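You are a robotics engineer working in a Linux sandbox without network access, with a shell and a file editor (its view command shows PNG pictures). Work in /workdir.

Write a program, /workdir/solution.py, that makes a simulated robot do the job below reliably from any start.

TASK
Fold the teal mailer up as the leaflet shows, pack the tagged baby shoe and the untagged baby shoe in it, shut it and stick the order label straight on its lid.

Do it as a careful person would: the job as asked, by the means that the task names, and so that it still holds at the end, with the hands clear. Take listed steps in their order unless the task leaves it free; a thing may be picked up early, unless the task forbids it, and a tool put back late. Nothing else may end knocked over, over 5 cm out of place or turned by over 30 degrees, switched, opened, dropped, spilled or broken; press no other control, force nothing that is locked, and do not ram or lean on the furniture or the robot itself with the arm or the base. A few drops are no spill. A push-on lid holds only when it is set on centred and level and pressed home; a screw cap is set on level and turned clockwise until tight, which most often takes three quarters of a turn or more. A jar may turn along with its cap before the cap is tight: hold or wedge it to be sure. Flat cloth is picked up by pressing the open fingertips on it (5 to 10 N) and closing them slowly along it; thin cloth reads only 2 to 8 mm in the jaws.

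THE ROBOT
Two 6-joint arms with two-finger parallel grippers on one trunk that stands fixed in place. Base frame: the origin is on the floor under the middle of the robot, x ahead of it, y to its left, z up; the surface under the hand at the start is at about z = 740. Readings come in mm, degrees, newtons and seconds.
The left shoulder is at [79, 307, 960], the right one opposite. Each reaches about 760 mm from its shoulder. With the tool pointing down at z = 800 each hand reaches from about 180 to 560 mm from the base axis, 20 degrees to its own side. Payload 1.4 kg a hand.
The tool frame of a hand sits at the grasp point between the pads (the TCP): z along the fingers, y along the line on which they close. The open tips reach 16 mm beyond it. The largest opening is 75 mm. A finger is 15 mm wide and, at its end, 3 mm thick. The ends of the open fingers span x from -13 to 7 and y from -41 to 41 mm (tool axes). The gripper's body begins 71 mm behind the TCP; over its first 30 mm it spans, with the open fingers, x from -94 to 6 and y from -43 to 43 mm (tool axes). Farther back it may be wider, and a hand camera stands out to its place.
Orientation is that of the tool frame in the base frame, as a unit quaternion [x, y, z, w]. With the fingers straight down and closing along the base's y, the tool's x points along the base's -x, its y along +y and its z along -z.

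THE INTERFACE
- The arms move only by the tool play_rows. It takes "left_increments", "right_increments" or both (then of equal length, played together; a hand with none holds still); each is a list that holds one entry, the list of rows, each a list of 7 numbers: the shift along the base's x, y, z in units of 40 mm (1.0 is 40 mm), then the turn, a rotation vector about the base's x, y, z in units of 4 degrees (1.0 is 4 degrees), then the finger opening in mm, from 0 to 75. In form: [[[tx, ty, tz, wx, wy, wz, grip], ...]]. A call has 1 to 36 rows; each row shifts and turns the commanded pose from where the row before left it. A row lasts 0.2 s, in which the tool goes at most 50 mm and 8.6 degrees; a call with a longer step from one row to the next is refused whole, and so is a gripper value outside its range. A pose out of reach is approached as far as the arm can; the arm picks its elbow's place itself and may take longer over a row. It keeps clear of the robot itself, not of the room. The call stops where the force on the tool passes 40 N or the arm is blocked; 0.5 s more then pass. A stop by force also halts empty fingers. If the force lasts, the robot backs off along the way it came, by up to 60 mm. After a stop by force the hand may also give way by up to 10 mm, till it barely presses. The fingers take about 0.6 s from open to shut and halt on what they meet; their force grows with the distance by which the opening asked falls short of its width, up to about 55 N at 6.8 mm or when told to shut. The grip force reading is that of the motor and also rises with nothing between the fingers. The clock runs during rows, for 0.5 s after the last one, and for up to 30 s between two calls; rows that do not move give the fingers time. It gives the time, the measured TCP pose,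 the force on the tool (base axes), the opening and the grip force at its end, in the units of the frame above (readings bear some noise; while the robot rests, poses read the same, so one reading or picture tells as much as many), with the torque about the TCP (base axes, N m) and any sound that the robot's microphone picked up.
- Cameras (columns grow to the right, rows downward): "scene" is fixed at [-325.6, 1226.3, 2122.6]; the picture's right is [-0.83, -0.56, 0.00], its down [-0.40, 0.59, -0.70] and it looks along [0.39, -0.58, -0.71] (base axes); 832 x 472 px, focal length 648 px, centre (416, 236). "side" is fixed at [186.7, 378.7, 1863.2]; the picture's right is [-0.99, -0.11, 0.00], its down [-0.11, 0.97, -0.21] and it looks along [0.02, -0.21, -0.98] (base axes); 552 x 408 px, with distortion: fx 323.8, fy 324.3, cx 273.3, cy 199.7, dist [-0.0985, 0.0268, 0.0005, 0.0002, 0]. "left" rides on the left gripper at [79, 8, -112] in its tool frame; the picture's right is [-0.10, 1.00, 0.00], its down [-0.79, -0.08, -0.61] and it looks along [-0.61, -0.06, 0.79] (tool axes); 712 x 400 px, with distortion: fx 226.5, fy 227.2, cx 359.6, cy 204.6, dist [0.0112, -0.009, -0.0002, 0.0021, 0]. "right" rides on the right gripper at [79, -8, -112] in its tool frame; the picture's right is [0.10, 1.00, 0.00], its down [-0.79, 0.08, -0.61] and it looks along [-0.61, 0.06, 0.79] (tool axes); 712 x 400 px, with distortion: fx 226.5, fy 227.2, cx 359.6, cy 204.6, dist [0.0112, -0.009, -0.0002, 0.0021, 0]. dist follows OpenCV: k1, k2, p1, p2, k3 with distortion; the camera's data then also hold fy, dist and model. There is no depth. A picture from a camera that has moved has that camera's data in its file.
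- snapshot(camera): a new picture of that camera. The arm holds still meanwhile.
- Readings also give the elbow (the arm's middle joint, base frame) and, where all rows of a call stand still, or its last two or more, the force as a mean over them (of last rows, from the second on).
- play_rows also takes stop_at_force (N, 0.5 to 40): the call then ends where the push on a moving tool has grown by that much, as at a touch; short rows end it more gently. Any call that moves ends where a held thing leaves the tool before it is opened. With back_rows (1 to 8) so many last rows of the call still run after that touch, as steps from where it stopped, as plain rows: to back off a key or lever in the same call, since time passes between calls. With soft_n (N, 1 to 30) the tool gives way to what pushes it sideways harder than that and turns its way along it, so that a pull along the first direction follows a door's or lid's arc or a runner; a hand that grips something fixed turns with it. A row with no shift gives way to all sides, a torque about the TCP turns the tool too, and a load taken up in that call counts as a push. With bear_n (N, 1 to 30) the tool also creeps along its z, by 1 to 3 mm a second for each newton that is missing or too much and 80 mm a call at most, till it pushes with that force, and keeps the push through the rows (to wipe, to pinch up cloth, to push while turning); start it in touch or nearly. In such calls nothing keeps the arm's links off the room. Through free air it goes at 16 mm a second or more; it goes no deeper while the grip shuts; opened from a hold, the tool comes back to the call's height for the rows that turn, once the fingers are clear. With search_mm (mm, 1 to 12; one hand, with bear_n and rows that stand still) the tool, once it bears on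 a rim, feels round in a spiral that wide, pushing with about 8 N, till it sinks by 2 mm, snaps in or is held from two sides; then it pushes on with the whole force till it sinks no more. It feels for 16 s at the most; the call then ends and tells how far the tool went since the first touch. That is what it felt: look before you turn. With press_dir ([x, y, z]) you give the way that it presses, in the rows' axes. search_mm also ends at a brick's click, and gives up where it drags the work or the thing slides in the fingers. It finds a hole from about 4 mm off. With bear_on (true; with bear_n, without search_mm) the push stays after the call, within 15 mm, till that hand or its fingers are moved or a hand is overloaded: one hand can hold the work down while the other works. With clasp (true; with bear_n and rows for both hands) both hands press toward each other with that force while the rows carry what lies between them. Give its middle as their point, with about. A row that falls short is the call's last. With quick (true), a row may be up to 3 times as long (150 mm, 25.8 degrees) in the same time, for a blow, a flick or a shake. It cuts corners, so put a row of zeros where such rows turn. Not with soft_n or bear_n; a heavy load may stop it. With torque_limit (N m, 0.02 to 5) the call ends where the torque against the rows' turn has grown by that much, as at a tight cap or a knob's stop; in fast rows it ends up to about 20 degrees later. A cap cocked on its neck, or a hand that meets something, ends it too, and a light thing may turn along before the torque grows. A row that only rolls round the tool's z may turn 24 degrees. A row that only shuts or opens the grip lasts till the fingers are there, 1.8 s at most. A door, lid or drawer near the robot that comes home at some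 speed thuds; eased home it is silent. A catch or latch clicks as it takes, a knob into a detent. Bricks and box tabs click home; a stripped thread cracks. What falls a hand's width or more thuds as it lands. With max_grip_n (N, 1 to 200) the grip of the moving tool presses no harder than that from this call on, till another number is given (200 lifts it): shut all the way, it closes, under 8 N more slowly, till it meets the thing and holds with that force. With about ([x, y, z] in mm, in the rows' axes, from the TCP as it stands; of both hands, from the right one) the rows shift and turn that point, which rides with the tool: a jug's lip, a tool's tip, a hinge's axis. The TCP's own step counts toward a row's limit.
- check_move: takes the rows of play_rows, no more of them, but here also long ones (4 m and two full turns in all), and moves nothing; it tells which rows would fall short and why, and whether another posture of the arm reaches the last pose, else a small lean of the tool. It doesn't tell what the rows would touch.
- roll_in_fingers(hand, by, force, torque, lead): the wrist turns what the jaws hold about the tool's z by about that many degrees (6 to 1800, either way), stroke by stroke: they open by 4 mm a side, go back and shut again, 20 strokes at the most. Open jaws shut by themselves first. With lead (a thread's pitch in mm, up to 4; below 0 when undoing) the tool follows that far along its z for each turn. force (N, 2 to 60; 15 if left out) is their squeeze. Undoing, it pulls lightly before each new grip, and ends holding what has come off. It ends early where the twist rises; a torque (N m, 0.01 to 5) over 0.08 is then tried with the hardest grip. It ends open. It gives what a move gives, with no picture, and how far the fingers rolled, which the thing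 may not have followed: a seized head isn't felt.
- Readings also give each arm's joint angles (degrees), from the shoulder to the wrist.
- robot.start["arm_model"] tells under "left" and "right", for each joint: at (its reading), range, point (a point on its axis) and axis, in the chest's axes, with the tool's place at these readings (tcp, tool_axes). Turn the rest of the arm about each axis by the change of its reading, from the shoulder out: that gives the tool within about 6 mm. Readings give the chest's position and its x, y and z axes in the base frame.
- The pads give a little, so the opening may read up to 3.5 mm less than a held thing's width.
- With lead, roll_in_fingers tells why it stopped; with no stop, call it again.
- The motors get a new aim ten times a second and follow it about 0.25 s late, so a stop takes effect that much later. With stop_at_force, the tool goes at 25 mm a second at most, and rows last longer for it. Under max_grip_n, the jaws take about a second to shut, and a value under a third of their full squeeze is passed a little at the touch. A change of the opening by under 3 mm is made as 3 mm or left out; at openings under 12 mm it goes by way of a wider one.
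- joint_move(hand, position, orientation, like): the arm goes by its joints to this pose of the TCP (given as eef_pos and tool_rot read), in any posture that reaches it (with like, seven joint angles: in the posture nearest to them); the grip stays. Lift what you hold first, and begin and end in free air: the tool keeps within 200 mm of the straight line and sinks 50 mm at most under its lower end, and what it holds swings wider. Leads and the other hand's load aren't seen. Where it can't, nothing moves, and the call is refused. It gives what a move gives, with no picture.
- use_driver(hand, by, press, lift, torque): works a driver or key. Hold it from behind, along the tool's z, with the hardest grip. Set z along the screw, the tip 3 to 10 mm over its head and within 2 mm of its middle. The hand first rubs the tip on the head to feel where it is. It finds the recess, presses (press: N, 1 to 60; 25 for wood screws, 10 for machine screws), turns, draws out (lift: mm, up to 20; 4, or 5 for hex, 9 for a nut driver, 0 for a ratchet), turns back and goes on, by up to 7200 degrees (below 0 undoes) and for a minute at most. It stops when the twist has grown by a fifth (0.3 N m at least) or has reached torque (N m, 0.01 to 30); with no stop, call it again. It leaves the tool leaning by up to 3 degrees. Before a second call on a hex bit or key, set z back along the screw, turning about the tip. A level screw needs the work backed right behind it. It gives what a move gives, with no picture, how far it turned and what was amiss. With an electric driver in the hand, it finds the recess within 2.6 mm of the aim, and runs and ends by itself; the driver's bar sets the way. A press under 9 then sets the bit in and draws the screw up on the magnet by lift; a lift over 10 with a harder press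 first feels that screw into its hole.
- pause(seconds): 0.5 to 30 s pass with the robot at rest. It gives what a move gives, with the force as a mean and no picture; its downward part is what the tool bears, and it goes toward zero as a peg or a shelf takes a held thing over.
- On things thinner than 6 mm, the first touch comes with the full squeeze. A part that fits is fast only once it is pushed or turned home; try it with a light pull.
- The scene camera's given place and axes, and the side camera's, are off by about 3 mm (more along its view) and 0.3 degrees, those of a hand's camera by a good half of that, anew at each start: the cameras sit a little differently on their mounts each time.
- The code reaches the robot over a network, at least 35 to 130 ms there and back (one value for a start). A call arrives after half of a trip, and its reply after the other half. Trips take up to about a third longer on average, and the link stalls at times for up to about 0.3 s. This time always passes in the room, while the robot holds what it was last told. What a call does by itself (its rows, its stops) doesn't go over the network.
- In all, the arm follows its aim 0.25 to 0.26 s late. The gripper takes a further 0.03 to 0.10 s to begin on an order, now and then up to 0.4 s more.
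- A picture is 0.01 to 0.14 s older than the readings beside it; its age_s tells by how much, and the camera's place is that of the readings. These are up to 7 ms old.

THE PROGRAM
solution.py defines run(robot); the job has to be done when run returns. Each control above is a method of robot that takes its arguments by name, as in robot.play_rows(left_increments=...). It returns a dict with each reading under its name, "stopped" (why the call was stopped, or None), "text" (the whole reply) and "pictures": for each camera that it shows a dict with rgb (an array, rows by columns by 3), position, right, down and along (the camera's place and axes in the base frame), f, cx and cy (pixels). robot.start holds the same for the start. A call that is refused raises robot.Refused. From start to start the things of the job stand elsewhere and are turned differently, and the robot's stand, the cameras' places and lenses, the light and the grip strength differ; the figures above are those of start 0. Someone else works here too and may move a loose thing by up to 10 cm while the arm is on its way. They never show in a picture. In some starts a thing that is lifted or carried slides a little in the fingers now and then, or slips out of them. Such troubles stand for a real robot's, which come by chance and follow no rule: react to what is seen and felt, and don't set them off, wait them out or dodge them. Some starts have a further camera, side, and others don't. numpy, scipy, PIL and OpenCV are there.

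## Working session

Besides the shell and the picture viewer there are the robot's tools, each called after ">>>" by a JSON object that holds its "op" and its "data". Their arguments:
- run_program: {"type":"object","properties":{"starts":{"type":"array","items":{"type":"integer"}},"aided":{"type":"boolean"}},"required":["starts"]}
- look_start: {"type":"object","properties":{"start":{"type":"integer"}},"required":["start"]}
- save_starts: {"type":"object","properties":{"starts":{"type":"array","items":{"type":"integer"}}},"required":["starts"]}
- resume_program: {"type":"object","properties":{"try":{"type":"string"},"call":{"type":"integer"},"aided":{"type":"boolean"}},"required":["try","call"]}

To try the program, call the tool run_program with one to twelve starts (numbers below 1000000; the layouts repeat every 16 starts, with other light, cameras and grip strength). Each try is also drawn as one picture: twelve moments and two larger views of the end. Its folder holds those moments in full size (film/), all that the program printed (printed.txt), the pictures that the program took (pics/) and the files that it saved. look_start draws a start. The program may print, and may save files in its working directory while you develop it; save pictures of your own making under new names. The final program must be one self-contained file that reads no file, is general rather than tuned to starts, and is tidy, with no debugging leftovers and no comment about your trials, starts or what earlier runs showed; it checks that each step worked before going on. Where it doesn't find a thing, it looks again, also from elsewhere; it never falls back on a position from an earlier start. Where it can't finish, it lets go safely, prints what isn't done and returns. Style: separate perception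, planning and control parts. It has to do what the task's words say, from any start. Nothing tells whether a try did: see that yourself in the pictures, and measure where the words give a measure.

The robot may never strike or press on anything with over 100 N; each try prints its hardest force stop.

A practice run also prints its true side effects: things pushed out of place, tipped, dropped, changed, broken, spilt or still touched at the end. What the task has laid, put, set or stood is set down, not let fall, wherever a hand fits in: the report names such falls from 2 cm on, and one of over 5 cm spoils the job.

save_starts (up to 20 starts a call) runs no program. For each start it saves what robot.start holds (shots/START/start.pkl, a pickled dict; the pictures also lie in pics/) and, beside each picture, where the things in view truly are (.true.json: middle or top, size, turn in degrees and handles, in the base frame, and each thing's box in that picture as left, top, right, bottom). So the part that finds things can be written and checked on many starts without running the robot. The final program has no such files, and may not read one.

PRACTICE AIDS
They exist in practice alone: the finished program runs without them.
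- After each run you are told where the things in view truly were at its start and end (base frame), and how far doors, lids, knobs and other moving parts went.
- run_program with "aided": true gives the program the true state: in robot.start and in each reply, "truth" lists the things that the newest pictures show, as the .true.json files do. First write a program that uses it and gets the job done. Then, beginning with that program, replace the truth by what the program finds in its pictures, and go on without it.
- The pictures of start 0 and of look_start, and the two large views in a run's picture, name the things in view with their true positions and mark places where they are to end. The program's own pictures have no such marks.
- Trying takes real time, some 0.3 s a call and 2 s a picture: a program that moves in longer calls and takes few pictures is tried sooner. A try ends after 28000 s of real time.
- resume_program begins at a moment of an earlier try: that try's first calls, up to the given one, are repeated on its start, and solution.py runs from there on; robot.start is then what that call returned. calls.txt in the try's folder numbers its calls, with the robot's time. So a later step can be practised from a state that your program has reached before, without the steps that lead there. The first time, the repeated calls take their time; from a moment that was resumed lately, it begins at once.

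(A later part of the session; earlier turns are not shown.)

View /workdir/tmp/o.png

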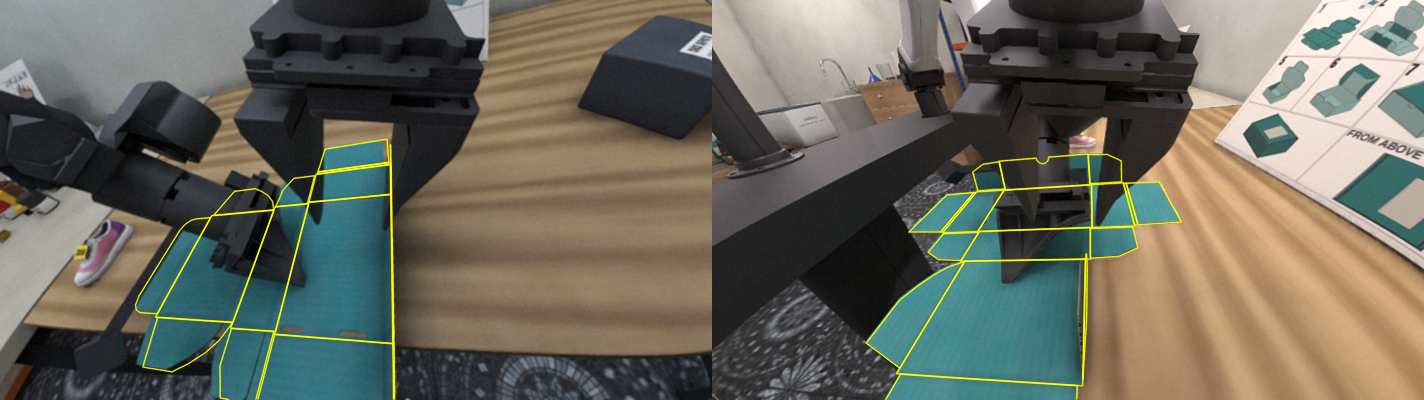

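```bash
cd /workdir && wc -l src/*.py && cat src/e_control.py
```

```text
   320 src/a_geometry.py
   120 src/b_mailer.py
   593 src/c_perception.py
   495 src/d_recipes.py
   361 src/d_routes.py
   276 src/e_control.py
   482 src/f_job.py
  2647 total


# =============================================================================
# Control
# =============================================================================

def pushing_torque(hand, way):
    """Joint torques for a push, lessened where the soft joints would trail the command too far."""
    q = inverse(hand, way.tool)
    torque = joint_torque(hand, q, way.point, way.push)
    lead = gap(forward(hand, q), forward(hand, q + torque / Arm.STIFFNESS))[0]
    return torque * min(1.0, Arm.LONGEST_LEAD / (lead + 1e-6))


class Arm:
    """What is known of one arm: its model, its readings and what it was last told."""

    FRICTION = np.array([0.3, 0.4, 0.35, 0.38, 0.44, 0.38])
    FRICTION_PER_LOAD = np.array([0.04, 0.055, 0.06, 0.15, 0.25, 0.15])
    STIFFNESS = np.radians([80.0, 80.0, 80.0, 10.0, 10.0, 10.0])
    LONGEST_LEAD = 92.0

    def __init__(self, hand, start):
        self.hand = hand
        self.reading = start
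        tool = pose(np.array(start["arm_model"][hand]["tool_axes"]).T, start[hand + "_eef_pos"])
        self.model = ArmModel(hand, invert(tool) @ Picture(hand, start["pictures"][hand], {}).pose)
        self.opening = min(75.0, self.width)
        self.rebase()

    def read_pose(self):
        return pose(Rotation.from_quat(self.reading[self.hand + "_tool_rot"]).as_matrix(),
                    self.reading[self.hand + "_eef_pos"])

    def posture(self):
        q = inverse(self.hand, self.read_pose())
        return q, gravity_torque(self.hand, q), q - inverse(self.hand, self.command)

    @property
    def tool(self):
        """Where the fingers truly are."""
        return self.model.tool(self.posture())

    @property
    def goal(self):
        """Where the fingers were last sent."""
        return self.model.tool_at(self.aim)

    @property
    def width(self):
        return self.reading[self.hand + "_width"]

    @property
    def force(self):
        return np.array(self.reading[self.hand + "_force"])

    def command_for(self, q, opening, torque):
        """Commanded pose that sends the joints to q with this torque, their friction made up for."""
        self.slack = np.clip(self.slack + (q - self.aim) / 0.2, -1, 1)
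        self.trim = self.trim * np.exp(-np.abs(q - self.aim) / 8)
        self.aim, self.opening, self.torque = q, opening, torque
        friction = self.FRICTION + self.FRICTION_PER_LOAD * np.abs(torque - gravity_torque(self.hand, q))
        wanted = q + friction * self.slack + self.trim + torque / self.STIFFNESS
        return forward(self.hand, np.clip(wanted, JOINT_RANGE[:, 0] + 0.5, JOINT_RANGE[:, 1] - 0.5))

    def row_to(self, command):
        step = (command[:3, 3] - self.command[:3, 3]) / 40
        twist = spin_vector(command[:3, :3] @ self.command[:3, :3].T) / 4
        self.command = command
        return [float(v) for v in (*step, *twist, np.clip(self.opening, 0, 75))]

    def rebase(self):
        """After a stop the robot's command is where the arm stands."""
        self.command = self.read_pose()
        self.aim = self.posture()[0]
        self.trim, self.slack, self.torque = np.zeros((3, 6))


class Rig:
    """Both arms: moves through true poses, and pictures with true camera poses."""

    def __init__(self, robot):
        self.robot = robot
        self.arms = {hand: Arm(hand, robot.start) for hand in HANDS}
        self.models = {hand: arm.model for hand, arm in self.arms.items()}
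        self.gains = {}
        self.clicks = 0

    def __getitem__(self, hand):
        return self.arms[hand]

    def take(self, reply):
        for arm in self.arms.values():
            arm.reading = reply
        self.clicks += str(reply.get("heard", "")).count("click")
        return reply

    def develop(self, camera, reply):
        picture = Picture(camera, reply["pictures"][camera],
                          {hand: (arm.posture(), arm.width) for hand, arm in self.arms.items()})
        picture.register(self.models)
        gain = self.gains[camera] if camera in self.gains else white_balance(picture)
        if gain is not None:
            picture.gain = gain
        return picture

    def snapshot(self, camera):
        return self.develop(camera, self.robot.snapshot(camera=camera))

    def play(self, tracks, **options):
        """Plays lists of (joint angles, opening, torque), one per hand.

        Any stop relaxes both arms, so the idle one is told its push again. A card that slides
        out from between the jaws is no reason to stop: the rest of the track is played."""
        idle = {hand: [(arm.aim, arm.opening, arm.torque)] for hand, arm in self.arms.items()
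                if hand not in tracks and arm.torque.any()}
        rows, steps = {hand: [] for hand in tracks}, []
        for index, step in enumerate(zip(*tracks.values())):
            legs = {hand: (self[hand].command, self[hand].command_for(*aim)) for hand, aim in zip(tracks, step)}
            count = int(np.ceil((np.array([gap(*leg) for leg in legs.values()]) / (49.0, 8.5)).max() + 1e-9))
            for hand, leg in legs.items():
                rows[hand] += [self[hand].row_to(blend(*leg, (i + 1) / count)) for i in range(count)]
            steps += [index] * count
        for first in range(0, len(steps), 36):
            batch = {hand + "_increments": [rows[hand][first:first + 36]] for hand in rows}
            reply = self.take(self.robot.play_rows(**batch, **options))
            if reply["stopped"] or "out of reach" in reply["text"]:
                for hand in HANDS if reply["stopped"] else tracks:
                    self[hand].rebase()
                row = re.search(r"row (\d+).*held thing", reply["stopped"] or "")
                if not row:
                    raise Failed(f"a move was cut short ({reply['stopped'] or 'out of reach'})")
                if idle:
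                    self.play(idle)
                done = steps[min(first + int(row.group(1)), len(steps) - 1)]
                return self.play({hand: track[done:] for hand, track in tracks.items()}, **options)

    def move(self, legs, **options):
        """Plays legs, each a speed (mm/s) and a list of waypoints for each hand; the hands keep in step."""
        tracks = {hand: [] for hand in legs[0][1]}
        last = {hand: (self[hand].goal, self[hand].opening, self[hand].torque) for hand in tracks}
        for speed, paths in legs:
            for ways in zip(*paths.values()):
                ends = {hand: (way.tool, way.opening, pushing_torque(hand, way)) for hand, way in zip(paths, ways)}
                gaps = np.array([(*gap(last[hand][0], ends[hand][0]),
                                  np.abs((ends[hand][2] - last[hand][2]) / Arm.STIFFNESS).max())
                                 for hand in paths]).max(axis=0)
                count = int(max(1, np.ceil(gaps / (0.2 * speed, min(6.0, 0.08 * speed), 1.5)).max()))
                for hand, t in itertools.product(paths, np.arange(1, count + 1) / count):
                    tool = blend(last[hand][0], ends[hand][0], t)
                    q = self.models[hand].reach(tool)
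                    if np.dot(gap(tool, self.models[hand].tool_at(q)), (1, 1)) > 25:
                        raise Failed(f"the {hand} hand cannot reach where it is needed")
                    tracks[hand].append((q, *(a + t * (b - a) for a, b in zip(last[hand][1:], ends[hand][1:]))))
                last = ends
        self.play(tracks, **options)

    def grip(self, hand, opening, rows=3, **options):
        self.play({hand: [(self[hand].aim, opening, self[hand].torque)] * rows}, **options)
        return self[hand].width

    def settle(self, *hands, within=1.5, tries=3):
        """Trims the commands of free hands until they rest where they were sent."""
        for _ in range(tries):
            off = [self[hand] for hand in hands if gap(self[hand].tool, self[hand].goal)[0] > within]
            if not off:
                break
            for arm in off:
                error = arm.aim - arm.posture()[0]
                behind = error * arm.slack > 0
                arm.trim = np.clip(arm.trim + np.where(behind, 0.9, 0.3) * error, -2.0, 2.0)
                arm.slack = np.where(np.abs(error) > 0.12, np.sign(error), arm.slack)
            self.play({arm.hand: [(arm.aim, arm.opening, arm.torque)] for arm in off})


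NO_LOAD = np.zeros((0, 4))


class Worker:
    """The robot together with what it knows of the mailer and the room."""

    def __init__(self, robot):
        self.rig = Rig(robot)
        self.mailer, self.room = None, Room()
        self.presses = {}

    def obstacles(self):
        return Blocks([TABLE] + STAND + self.room.fixtures() + self.room.shoe_boxes()
                      + (self.mailer.boxes() if self.mailer else []))

    def here(self, hand):
        return Way(self.rig[hand].goal, self.rig[hand].opening)

    def in_mailer(self, hand):
        """Where a hand truly is, in the mailer's frame."""
        return invert(self.mailer.frame) @ self.rig[hand].tool

    def go(self, hand, *legs, frame=np.eye(4), **options):
        """Follows legs, each a speed and the waypoints, which lie in the given frame."""
        self.rig.move([(speed, {hand: [way.on(frame) for way in ways]}) for speed, *ways in legs], **options)

    def work(self, hand, *legs, **options):
        self.go(hand, *legs, frame=self.mailer.frame, **options)

    def travel(self, hand, way, load=NO_LOAD):
        """Goes to a waypoint through free air; the other hand makes way if it is idle."""
        if self.rig[hand].torque.any():
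            self.go(hand, (100, self.here(hand)), (60, self.here(hand).lifted(12)))
        self.presses.pop(hand, None)
        other = self.rig[OTHER[hand]]

        def plan():
            return plan_travel(self.rig.models[hand], self.here(hand), way, self.obstacles(),
                               spheres_at(other.hand, self.here(other.hand)), load)

        steps, gap_to_other = plan()
        if gap_to_other < 20 and not other.torque.any() and not self.is_resting(other.hand):
            self.rest(other.hand, make_way=False)
            steps, gap_to_other = plan()
        if gap_to_other < -3:
            raise Failed("the arms are in each other's way")
        self.rig.play({hand: [(q, opening, np.zeros(6)) for q, opening in steps]})

    def is_resting(self, hand):
        return gap(self.rig[hand].goal, rest_way(hand).tool)[0] < 30

    def rest(self, hand, make_way=True):
        if self.is_resting(hand):
            return
        if make_way:
            return self.travel(hand, rest_way(hand))
        steps, _ = plan_travel(self.rig.models[hand], self.here(hand), rest_way(hand), self.obstacles(),
                               spheres_at(OTHER[hand], self.here(OTHER[hand])), NO_LOAD)
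        self.rig.play({hand: [(q, opening, np.zeros(6)) for q, opening in steps]})

    def look(self, *hands, doubtful=None):
        """Brings the mailer's model up to date from the hands' cameras; gives how far the mailer had moved."""
        tracker = MailerTracker([self.rig.snapshot(hand) for hand in hands])
        before, doubtful = self.mailer, doubtful or {}
        found = tracker.fit(before, doubtful)
        if not tracker.explains(*found):
            found = max(found, tracker.fit(tracker.find_again(before), doubtful), key=lambda fit: tracker.score(fit[0]))
        if not tracker.explains(*found):
            raise Failed("the mailer does not look as it should")
        self.mailer = found[0]
        return np.dot(gap(before.frame, self.mailer.frame), (1, 2))

    def expect(self, folds):
        self.mailer = self.mailer.with_folds(folds)

    def approach(self, hand, way, holder=None, doubtful=None):
        """Brings a hand to a waypoint at the mailer and the holder down on it, and looks whether it has moved."""
        self.travel(hand, way.on(self.mailer.frame))
        lands = holder is not None and not np.array_equal(self.presses.get(holder.hand), holder.spot)
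        if lands:
            self.travel(holder.hand, holder.hover.on(self.mailer.frame))
        if self.look(hand, *[OTHER[hand]] * lands, doubtful=doubtful) > 25:
            raise Failed("the mailer was not where it had been")
        if lands:
            self.bear_down(holder)
            self.look(hand)

    def bear_down(self, press):
        self.work(press.hand, (100, press.landing[0].lifted(15)), (40, *press.landing))
        self.presses[press.hand] = press.spot

    def let_go(self):
        """Both hands relax, open a little and rise clear."""
        for hand in sorted(HANDS, key=lambda hand: self.rig[hand].torque.any()):
            arm = self.rig[hand]
            try:
                self.rig.play({hand: [(arm.posture()[0], min(75.0, arm.width + 14), np.zeros(6))] * 3}, max_grip_n=200)
                self.rest(hand)
            except Failed as trouble:
                print(f"The {hand} hand could not withdraw: {trouble}.")
        self.presses.clear()
```

```bash
cd /workdir && cat src/f_job.py
```

```text
# =============================================================================
# The job
# =============================================================================

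def check(condition, trouble):
    if not condition:
        raise Failed(trouble)


class Job(Worker):
    """The steps. Each starts from what it sees and raises Failed unless it sees or feels that it worked."""

    TRIES = 5

    def __init__(self, robot):
        super().__init__(robot)
        self.sessions = []
        self.stances = {}
        self.stance = self.lid_side = self.lid = self.label_grip = None

    # ----- Getting to know the room and the arms -----

    def picture_from(self, hand, way):
        """A picture from a waypoint, or from as near to it as the hand gets."""
        with contextlib.suppress(Failed):
            self.travel(hand, way)
            self.rig.grip(hand, way.opening, rows=1)
        return self.rig.snapshot(hand)

    def look_round(self, what, find, pictures=None):
        """Looks from more and more places until the thing is found."""
        pictures = pictures or [self.rig.snapshot(camera) for camera in ("scene", *HANDS)]
        found = find(pictures)
        for hand, way in viewpoints():
            if found is None:
                pictures.append(self.picture_from(hand, way))
                found = find(pictures)
        check(found is not None, f"{what} is not in sight")
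        return found

    def find_mailer(self):
        pictures = [self.rig.develop(camera, self.rig.robot.start) for camera in ("scene", *HANDS)]
        for picture in pictures[1:]:
            calibrate_fingers(self.rig.models[picture.camera], [picture])
        self.mailer = Mailer(self.look_round("the mailer", find_blank, pictures))

    def calibrate(self, heights, count):
        """Learns the arms' errors from views of the blank; a first and a last view show whether it lay still."""
        first, second = HANDS
        self.rest(second)
        pictures = [self.rig.snapshot(second)]
        for hand in HANDS:
            self.rest(OTHER[hand])
            for way in calibration_ways(self.rig.models[hand], self.rig.develop(hand, self.rig.robot.start),
                                        self.mailer.frame, self.obstacles(), heights, count, self.rig[hand].aim):
                pictures.append(self.picture_from(hand, way))
        pictures.append(self.rig.snapshot(first))
        views = [(picture, *view) for picture in pictures if (view := view_of_blank(picture, self.mailer.frame))]
        check(views, "the blank's outline is not to be seen")
        seen = views[-1][0].pose @ invert(views[-1][1])
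        self.mailer = Mailer(planar(*seen[:2, 3], heading(seen)))
        check(all(sum(view[0].camera == hand for view in views) >= 3 for hand in HANDS), "too few views of the blank")
        models = copy.deepcopy(self.rig.models)
        frame, misfit = calibrate_arms(models, self.sessions + [(self.mailer.frame, views)])
        check(misfit < 4.0, "the views of the blank do not agree")
        self.sessions.append((frame, views))
        self.mailer = Mailer(frame)
        for hand, model in self.rig.models.items():
            own = [view[0] for view in views if view[0].camera == hand]
            model.adopt(models[hand].params)
            calibrate_fingers(model, own)
            self.rig.gains[hand] = np.median([picture.gain for picture in own], axis=0)

    def survey_room(self):
        pictures = [self.picture_from(hand, way) for hand in HANDS[::-1] for way in (outward_way(hand), rest_way(hand))]
        pictures.append(self.rig.snapshot("scene"))
        earlier = [view[0] for view in self.sessions[-1][1]]
        for picture in earlier:
            picture.register(self.rig.models)
        outline, leaflet_foot = find_table(pictures + earlier)
        label = self.look_round("the label", lambda seen: find_feeder(seen, outline), pictures)
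        self.room = Room(outline, leaflet_foot, label)
        self.find_loose_shoes(2, pictures)

    def find_loose_shoes(self, count, pictures=None):
        def find(seen):
            shoes = [shoe for shoe in find_shoes(seen, self.room.outline, 2) if not self.is_packed(shoe)]
            return shoes[:count] if len(shoes) >= count else None

        self.room.shoes = self.look_round("a shoe", find, pictures)

    def is_packed(self, shoe):
        inside = (np.abs(apply(invert(self.mailer.frame), shoe[:3, 3])[:2]) < (SIDE_X, WALL_Y)).all()
        return inside and self.mailer.folds["left inner"] > 60

    # ----- Bringing the mailer where the hands can work on it -----

    def choose_flat_stance(self):
        def effort(side):
            distance, angle = gap(self.mailer.frame, stances[side].frame)
            return stances[side].least + distance / 40 + angle / 8

        stances = {side: Stance(first_folds(side) + [BackWall(side)], self.mailer, FACING_AWAY + 90 * SIDE[side],
                                self.room, self.rig.models) for side in HANDS}
        self.lid_side = min(HANDS, key=effort)
        self.stances["blank"] = stances[self.lid_side]

    def choose_box_stances(self):
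        self.stances |= plan_stances(EARS + OUTER_WALLS + INNER_WALLS + [Packing(self.room.shoes)], self.mailer,
                                     FACING_AWAY, self.room, self.rig.models)

    def choose_closing_stance(self):
        options = []
        for cost, grip in plan_label_grips(self.room.label, self.room, self.rig.models):
            for lid in Lid(grip.helper), Lid(grip.hand):
                if not options or cost < min(option[0] for option in options) - 10:
                    stance = Stance([lid, grip], self.mailer, FACING_AWAY, self.room, self.rig.models)
                    options.append((cost + stance.least, grip, lid, stance))
        _, self.label_grip, self.lid, self.stances["lid"] = min(options, key=lambda option: option[0])

    def take_stance(self, name):
        """Moves the mailer, and any shoe in its way, until it lies about as well as planned for a move."""
        stance = self.stances[name]
        tolerance = 40.0 if stance is self.stance else 10.0
        for moves in range(8):
            if stance.cost(self.mailer.frame) < stance.least + (6 + 5 * moves if moves else tolerance):
                self.stance = stance
                return self.clear_shoes(stance.room_needed())
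            route = plan_route(self.mailer, stance.frame, self.room)
            self.clear_shoes(np.vstack([stance.room_needed(), room_on_route(self.mailer, route)]))
            (self.carry if self.mailer.folds["front"] > 55 else self.slide)(route)
        raise Failed("the mailer will not go where the hands can work on it")

    def clear_shoes(self, needed):
        for index, shoe in enumerate(self.room.shoes):
            if Blocks([shoe_box(shoe)]).clearance(needed) < 12:
                spots = plan_parking(shoe, self.room.shoe_boxes(without=shoe), needed, self.room, self.rig.models)
                grip = self.pick_shoe(index, spots)
                self.put_shoe(grip, spots[grip.hand])
                self.room.shoes.insert(index, spots[grip.hand])

    def slide(self, route):
        stroke = plan_stroke(route, self.room, self.rig.models)
        for hand in HANDS:
            self.travel(hand, stroke.way(hand, 0).lifted(70))
        if self.look(*HANDS) > 25:
            return
        self.rig.move([(100, {hand: [stroke.way(hand, 0).lifted(20)] for hand in HANDS}),
                       (50, {hand: stroke.landing(hand) for hand in HANDS}),
                       (90, {hand: stroke.sliding(hand) for hand in HANDS})])
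        self.mailer = self.mailer.moved_to(stroke.goal)
        self.look(*HANDS)

    def carry(self, route):
        """Draws the mailer along by its front wall."""
        hand, astride, frames = plan_carry(self.mailer, route, self.room, self.rig.models)
        self.rest(OTHER[hand])
        self.approach(hand, astride.lifted(65))
        self.work(hand, (80, astride))
        self.pinch(hand, "the front wall")
        self.go(hand, (100, *[astride.opened(0).on(frame) for frame in frames]))
        self.mailer = self.mailer.moved_to(frames[-1])
        self.rig.settle(hand, within=3, tries=1)
        self.rig.grip(hand, astride.opening)
        self.work(hand, (120, astride.lifted(90)))
        self.look(hand)

    def pinch(self, hand, what):
        check(0.6 < self.rig.grip(hand, 0, max_grip_n=200) < 5, f"{what} is not between the fingers")

    # ----- Folding -----

    def raise_edge(self, flap):
        """Prises a flap up until its edge stays clear of the table; gives the flap's slope."""
        hand, holder = flap.hand, flap.holder
        self.approach(hand, flap.hover, holder, {name: (-3, 105 / len(flap.creases)) for name in flap.creases})
        for _ in range(4):
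            if flap.slope(self.mailer) < 12:
                overhangs = self.room.support(apply(self.mailer.frame, flap.edge)) < 3
                self.work(holder.hand, (60, holder.braced(3 * flap.inward)))
                landing = flap.landing(overhangs)
                self.work(hand, (120, landing[0].lifted(20)), (60, landing[0].lifted(4)), (30, *landing),
                          (20, *flap.catching(overhangs)))
                radius = np.clip(flap.radius(self.in_mailer(hand)), flap.length - 6, flap.length + 6)
                self.work(hand, (40, *flap.lifting(radius)), (100, *flap.leaving(radius)))
                self.work(holder.hand, (60, holder.braced(0 * Z)))
                self.expect(dict.fromkeys(flap.creases[-2:], 18 / len(flap.creases[-2:])))
                self.look(hand, doubtful={name: (-3, 40) for name in flap.creases[-2:]})
        check(flap.slope(self.mailer) >= 9, "the edge slips off the finger")
        return flap.slope(self.mailer)

    def fold_flap(self, number):
        flap = first_folds(self.lid_side)[number]
        self.take_stance("blank")
        start = min(self.raise_edge(flap), 80)
        behind = flap.behind(start)[0]
        self.work(flap.hand, (120, behind.lifted(40)), (70, behind), (45, *flap.sweeping(start)),
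                  (100, *flap.returning()))
        self.expect({flap.name: flap.rest})
        self.look(flap.hand, doubtful={flap.name: (-3, 105)})
        check(self.mailer.folds[flap.name] > flap.rest - 14, "it has sprung back")

    def fold_back_wall(self):
        move = BackWall(self.lid_side)
        self.take_stance("blank")

        def astride():
            return move.way(self.mailer.folds["back"], self.mailer.folds["lid"], 0, 32)

        self.approach(move.hand, astride().lifted(70), move.holder, {"back": (0, 80), "lid": (-80, 0)})
        self.rig.settle(move.hand)
        self.work(move.hand, (80, astride()))
        self.pinch(move.hand, "the wing")
        self.work(move.hand, (60, *move.folding(self.mailer.folds["back"])), (80, *move.returning()))
        self.rig.grip(move.hand, 40)
        self.work(move.hand, (100, move.returning()[-1].opened(40).lifted(70)))
        self.expect(move.RESULT)
        self.look(move.hand, doubtful={"back": (0, 90), "lid": (-90, 0)})
        check(self.mailer.folds["back"] > 52, "it has sprung back")

    def fold_ear(self, ear):
        hand = ear.hand
        self.take_stance(ear.name)

        def astride():
            return ear.astride(self.mailer.folds[ear.wall], self.mailer.folds[ear.name])

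        self.approach(hand, astride()[0].lifted(60), ear.holder)
        opened, shut = astride()
        self.work(hand, (80, opened), (40, shut))
        self.pinch(hand, "the ear")
        self.work(hand, (100, *ear.twisting(self.mailer.folds[ear.name]), *ear.returning()))
        self.rig.grip(hand, 36, rows=2)
        self.work(hand, (120, ear.returning()[-1].opened(36).lifted(60)))
        self.expect({ear.name: 77})
        self.look(hand, doubtful={ear.name: (-15, 95)})
        check(self.mailer.folds[ear.name] > 62, "it has sprung back")

    def raise_outer_wall(self, wall):
        hand = wall.hand
        self.take_stance(wall.name)
        slope = self.raise_edge(wall)
        self.work(hand, (100, *wall.reaching(slope)), (50, *wall.gathering(slope), wall.pinch(25, 31)))
        self.pinch(hand, "the inner wall")
        self.work(hand, (65, *wall.raising()))
        self.rig.grip(hand, 30, rows=2)
        self.work(hand, (120, wall.raising()[-1].opened(30).lifted(60)))
        self.expect(wall.result)
        self.look(hand, doubtful={wall.name: (0, 60)})
        check(self.mailer.folds[wall.name] > 22, "it has sprung back")

    def hold_walls_upright(self, move):
        hand = move.hand
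        self.travel(move.helper, move.on_ear(30).lifted(80).on(self.mailer.frame))
        self.approach(hand, move.pinch(90, 45))
        self.work(hand, (100, move.pinch(opening=45)))
        self.pinch(hand, "the front wall")
        self.work(hand, (40, move.pinch(), move.pinch(force=7)))
        self.expect({"front": 90})
        self.look(move.helper, doubtful={"back": (50, 90)})
        lean = 93 - self.mailer.folds["back"]
        self.work(move.helper, (120, move.on_ear(lean).lifted(15)))
        self.rig.settle(move.helper)
        self.work(move.helper, (30, *move.drawing(max(lean, 18))))
        self.work(move.helper, (40, *move.bearing(self.in_mailer(move.helper))))
        self.expect({"back": 91})
        self.work(hand, (120, move.pinch(), *[move.pinch(opening=20)] * 2, move.pinch(110, 20)))

    def lock_side(self, wall):
        hand, clicks = wall.hand, self.rig.clicks
        self.take_stance(wall.name)
        if wall.uprights:
            self.hold_walls_upright(wall.uprights)
        self.approach(hand, wall.hover, wall.holder)
        self.work(hand, (150, *wall.reaching()), (50, *wall.raising(self.mailer.folds[f"{hand} top"])),
                  (40, *wall.rolling()))
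        for squeeze, force in ((7, 18), (4, 26), (25, 26)):
            if self.rig.clicks < clicks + 2:
                self.work(hand, (30, *[wall.clamp()] * 4), max_grip_n=200)
                self.rig.grip(hand, 0, rows=2, max_grip_n=squeeze)
                self.work(hand, (30, wall.clamp(6), wall.clamp(force)))
        self.work(hand, (100, wall.astride(13, 6), *[wall.astride(13, 18)] * 2, wall.astride(85, 18)), max_grip_n=200)
        if self.rig.clicks < clicks + 2:
            self.expect({f"{hand} outer": 46, f"{hand} top": 42, f"{hand} inner": 48})
            raise Failed("the tabs did not click into their slots")
        self.expect(wall.result)

    # ----- Packing -----

    def pick_shoe(self, index, spots):
        """Takes a shoe up; gives the grip."""
        for _ in range(4):
            shoe = self.room.shoes[index]
            obstacles = Blocks(STAND + self.room.fixtures() + self.room.shoe_boxes(without=shoe) + self.mailer.boxes())
            grip = plan_shoe_grip(shoe, spots, obstacles, self.rig.models)
            self.rest(OTHER[grip.hand])
            self.travel(grip.hand, grip.take(shoe).lifted(80))
            others = [other for other in self.room.shoes if other is not shoe]
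            seen = find_shoe_near(self.rig.snapshot(grip.hand), shoe, others)
            if seen is None or self.is_packed(seen):
                self.find_loose_shoes(len(self.room.shoes))
                continue
            self.room.shoes[index] = seen
            if np.dot(gap(seen, shoe), (1, 1)) > 25:
                continue
            self.go(grip.hand, (100, grip.take(seen).lifted(45)), (70, grip.take(seen)))
            self.rig.grip(grip.hand, 0, rows=6, max_grip_n=18)
            self.go(grip.hand, (80, grip.take(seen).opened(0).lifted(35)))
            if self.holds_shoe(grip.hand):
                del self.room.shoes[index]
                return grip
            self.rig.grip(grip.hand, grip.OPENING, max_grip_n=200)
        raise Failed("the shoe will not be picked up")

    def holds_shoe(self, hand):
        return 15 < self.rig[hand].width < 60

    def put_shoe(self, grip, spot, height=35.0):
        hand, put = grip.hand, grip.put(spot)
        self.travel(hand, put.lifted(height), grip.load())
        self.rig.settle(hand)
        if self.holds_shoe(hand):
            self.go(hand, (70, put.lifted(10)), (40, put))
        if not self.holds_shoe(hand):
            self.find_loose_shoes(len(self.room.shoes) + 1)
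            raise Failed("the shoe has slipped out")
        opening = self.rig[hand].width + 8
        self.rig.grip(hand, opening, max_grip_n=200)
        self.go(hand, (90, put.opened(opening).lifted(height + 25)))

    def pack_shoe(self, y):
        self.take_stance("shoes")
        index = int(np.argmin([gap(shoe, self.mailer.frame)[0] for shoe in self.room.shoes]))
        grip = self.pick_shoe(index, box_spots(self.mailer.frame, y))
        self.travel(grip.hand, grip.put(box_spots(self.mailer.frame, y)[grip.hand]).lifted(80), grip.load())
        self.look(grip.hand)
        self.put_shoe(grip, box_spots(self.mailer.frame, y)[grip.hand], 80)
        if not shoe_lies_at(self.rig.snapshot(grip.hand), self.mailer.frame @ shift(y=y)):
            self.find_loose_shoes(len(self.room.shoes) + 1)
            raise Failed("the shoe is not in the box")

    # ----- Shutting and labelling -----

    def shut_lid(self):
        lid = self.lid
        hand, helper = lid.hand, lid.helper
        self.take_stance("lid")
        self.approach(helper, lid.pinch(85, 30), doubtful={"lid": (-80, 60)})
        self.rig.settle(helper, within=2)
        self.work(helper, (60, lid.pinch(opening=30)))
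        self.pinch(helper, "the front wall")
        self.work(helper, (40, lid.pinch(force=4)))
        ajar = max(75.0, 180 - self.mailer.folds["back"] - self.mailer.folds["lid"])
        self.approach(hand, lid.push(ajar, share=0, off=14, aside=100))
        self.work(hand, (100, lid.push(ajar, share=0, off=14)), (70, *lid.raising(ajar)))
        self.work(helper, (100, lid.pinch(), *[lid.pinch(opening=14)] * 2, *lid.unpinching()))
        self.work(hand, (50, *lid.lowering()))
        self.expect({"lid": 42})
        self.look(helper, doubtful={"lid": (20, 60)})
        self.work(helper, (100, lid.guide(46, 91, 36, off=25)))
        self.rig.move([(30, {who: [way.on(self.mailer.frame) for way in ways] for who, ways in lid.tucking().items()})])
        self.work(hand, (30, *lid.closing()))
        self.expect(lid.RESULT)
        height = apply(self.in_mailer(hand), TIP)[2]
        self.work(hand, (30, lid.push(0, share=0), lid.push(0, share=0, off=15)), (100, lid.push(0, share=0, off=60)))
        self.look(*HANDS, doubtful={"lid": (-20, 93)})
        check(height < BOX_HEIGHT + 7 and self.mailer.folds["lid"] > 74, "the lid does not go down")

    def pick_label(self):
        grip = self.label_grip
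        hand = grip.hand
        for _ in range(3):
            expected = self.room.label
            self.travel(hand, grip.hover().on(expected))
            self.rig.settle(hand, within=1)
            seen = find_label([self.rig.snapshot(hand)], expected)
            self.room.label = seen if seen is not None else self.look_round(
                "the label", lambda pictures: find_feeder(pictures, self.room.outline))
            if seen is not None and np.dot(gap(seen, expected), (1, 1)) < 20:
                break
        else:
            raise Failed("the label is not where it seemed to be")
        self.go(hand, (50, grip.pinch()), frame=self.room.label)
        self.rig.settle(hand, within=1)
        self.rig.grip(hand, 0, rows=4, max_grip_n=200)
        self.go(hand, (50, *grip.peeling()), frame=self.room.label)
        check(self.label_in_hand() is not None, "the label is not between the fingers")

    def label_in_hand(self):
        """The label's frame in the tool's frame, or None."""
        tool = self.rig[self.label_grip.hand].tool
        seen = find_label([self.rig.snapshot(self.label_grip.hand)], tool @ self.label_grip.label_in_tool(), 12.0)
        return None if seen is None else invert(tool) @ seen

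    def stick_label(self):
        grip = self.label_grip
        hand, steady, press = grip.hand, grip.steadying(), grip.press(0, 15, 12)
        self.approach(grip.helper, steady.hover)
        self.bear_down(steady)
        laying = [way.on(LABEL_PLACE) for way in grip.laying()]
        self.travel(hand, laying[0].lifted(25).on(self.mailer.frame), grip.load())
        self.rig.settle(hand, within=1)
        self.look(*HANDS)
        self.work(hand, (30, *laying))
        self.work(grip.helper, (50, steady.landing[0], steady.landing[0].lifted(8), press.landing[0].lifted(8),
                                *press.landing))
        frame = self.mailer.frame @ LABEL_PLACE
        self.go(hand, (40, *grip.unsticking()), (20, grip.withdrawing()[0]), (50, grip.withdrawing()[1]), frame=frame)

    def smooth_label(self):
        """Dabs the label down all over, which also presses the lid home, and looks at both."""
        grip, hand = self.label_grip, self.label_grip.helper
        self.rest(grip.hand)
        self.approach(hand, grip.press(0, 0, 0).hover, doubtful={"lid": (60, 93)})
        for spot in ((0, 33), (-18, 5), (18, 5), (0, -10), (-17, -32), (17, -32)):
            dab = grip.press(*spot, 8)
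            self.work(hand, (80, dab.landing[0].lifted(10 + 120 * cosd(min(90, self.mailer.folds["lid"])))),
                      (40, *dab.landing, dab.landing[0].lifted(10)))
        self.work(hand, (100, dab.hover.lifted(30)))
        self.expect(Lid.RESULT)
        self.look(hand, doubtful={"lid": (60, 93)})
        check(self.mailer.folds["lid"] > 85, "the lid has come up again")
        check(find_label([self.rig.snapshot(hand)], self.mailer.frame @ LABEL_PLACE) is not None,
              "the label is not on the lid")

    def withdraw(self):
        for hand in HANDS:
            self.rest(hand)

    STEPS = (
        ("find the mailer", find_mailer),
        ("calibrate the arms", calibrate, (150, 205), 5),
        ("survey the table", survey_room),
        ("choose a place for the blank", choose_flat_stance),
        ("lay the blank ready", take_stance, "blank"),
        ("calibrate the arms again", calibrate, (70, 130), 6),
        ("fold the front wall", fold_flap, 0),
        ("fold the first lid wing", fold_flap, 1),
        ("fold the second lid wing", fold_flap, 2),
        ("fold the tuck flap", fold_flap, 3),
        ("fold the back wall", fold_back_wall),
        ("choose places for the box", choose_box_stances),
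        ("turn the mailer", take_stance, EARS[0].name),
        ("fold the right front ear", fold_ear, EARS[0]),
        ("fold the right back ear", fold_ear, EARS[1]),
        ("fold the left front ear", fold_ear, EARS[2]),
        ("fold the left back ear", fold_ear, EARS[3]),
        ("raise the right outer wall", raise_outer_wall, OUTER_WALLS[0]),
        ("raise the left outer wall", raise_outer_wall, OUTER_WALLS[1]),
        ("lock the right side", lock_side, INNER_WALLS[0]),
        ("lock the left side", lock_side, INNER_WALLS[1]),
        ("pack the first shoe", pack_shoe, Packing.ROWS[0]),
        ("pack the second shoe", pack_shoe, Packing.ROWS[1]),
        ("choose a place for shutting", choose_closing_stance),
        ("set the box ready", take_stance, "lid"),
        ("shut the lid", shut_lid),
        ("take the label", pick_label),
        ("stick the label on", stick_label),
        ("press the label and the lid down", smooth_label),
        ("withdraw the hands", withdraw))

    def persist(self, name, step, *arguments):
        """Tries a step several times, letting go in between; tells whether it was done."""
        for _ in range(self.TRIES):
            try:
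                step(self, *arguments)
                return True
            except (Failed, self.rig.robot.Refused) as trouble:
                print(f"Trouble trying to {name}: {trouble}.")
                self.let_go()
        return False


def run(robot):
    job = Job(robot)
    for number, step in enumerate(Job.STEPS):
        if not job.persist(*step):
            print("Not done:", "; ".join(name for name, *_ in Job.STEPS[number:]) + ".")
            return
    print("The mailer is folded, packed, shut and labelled.")
```

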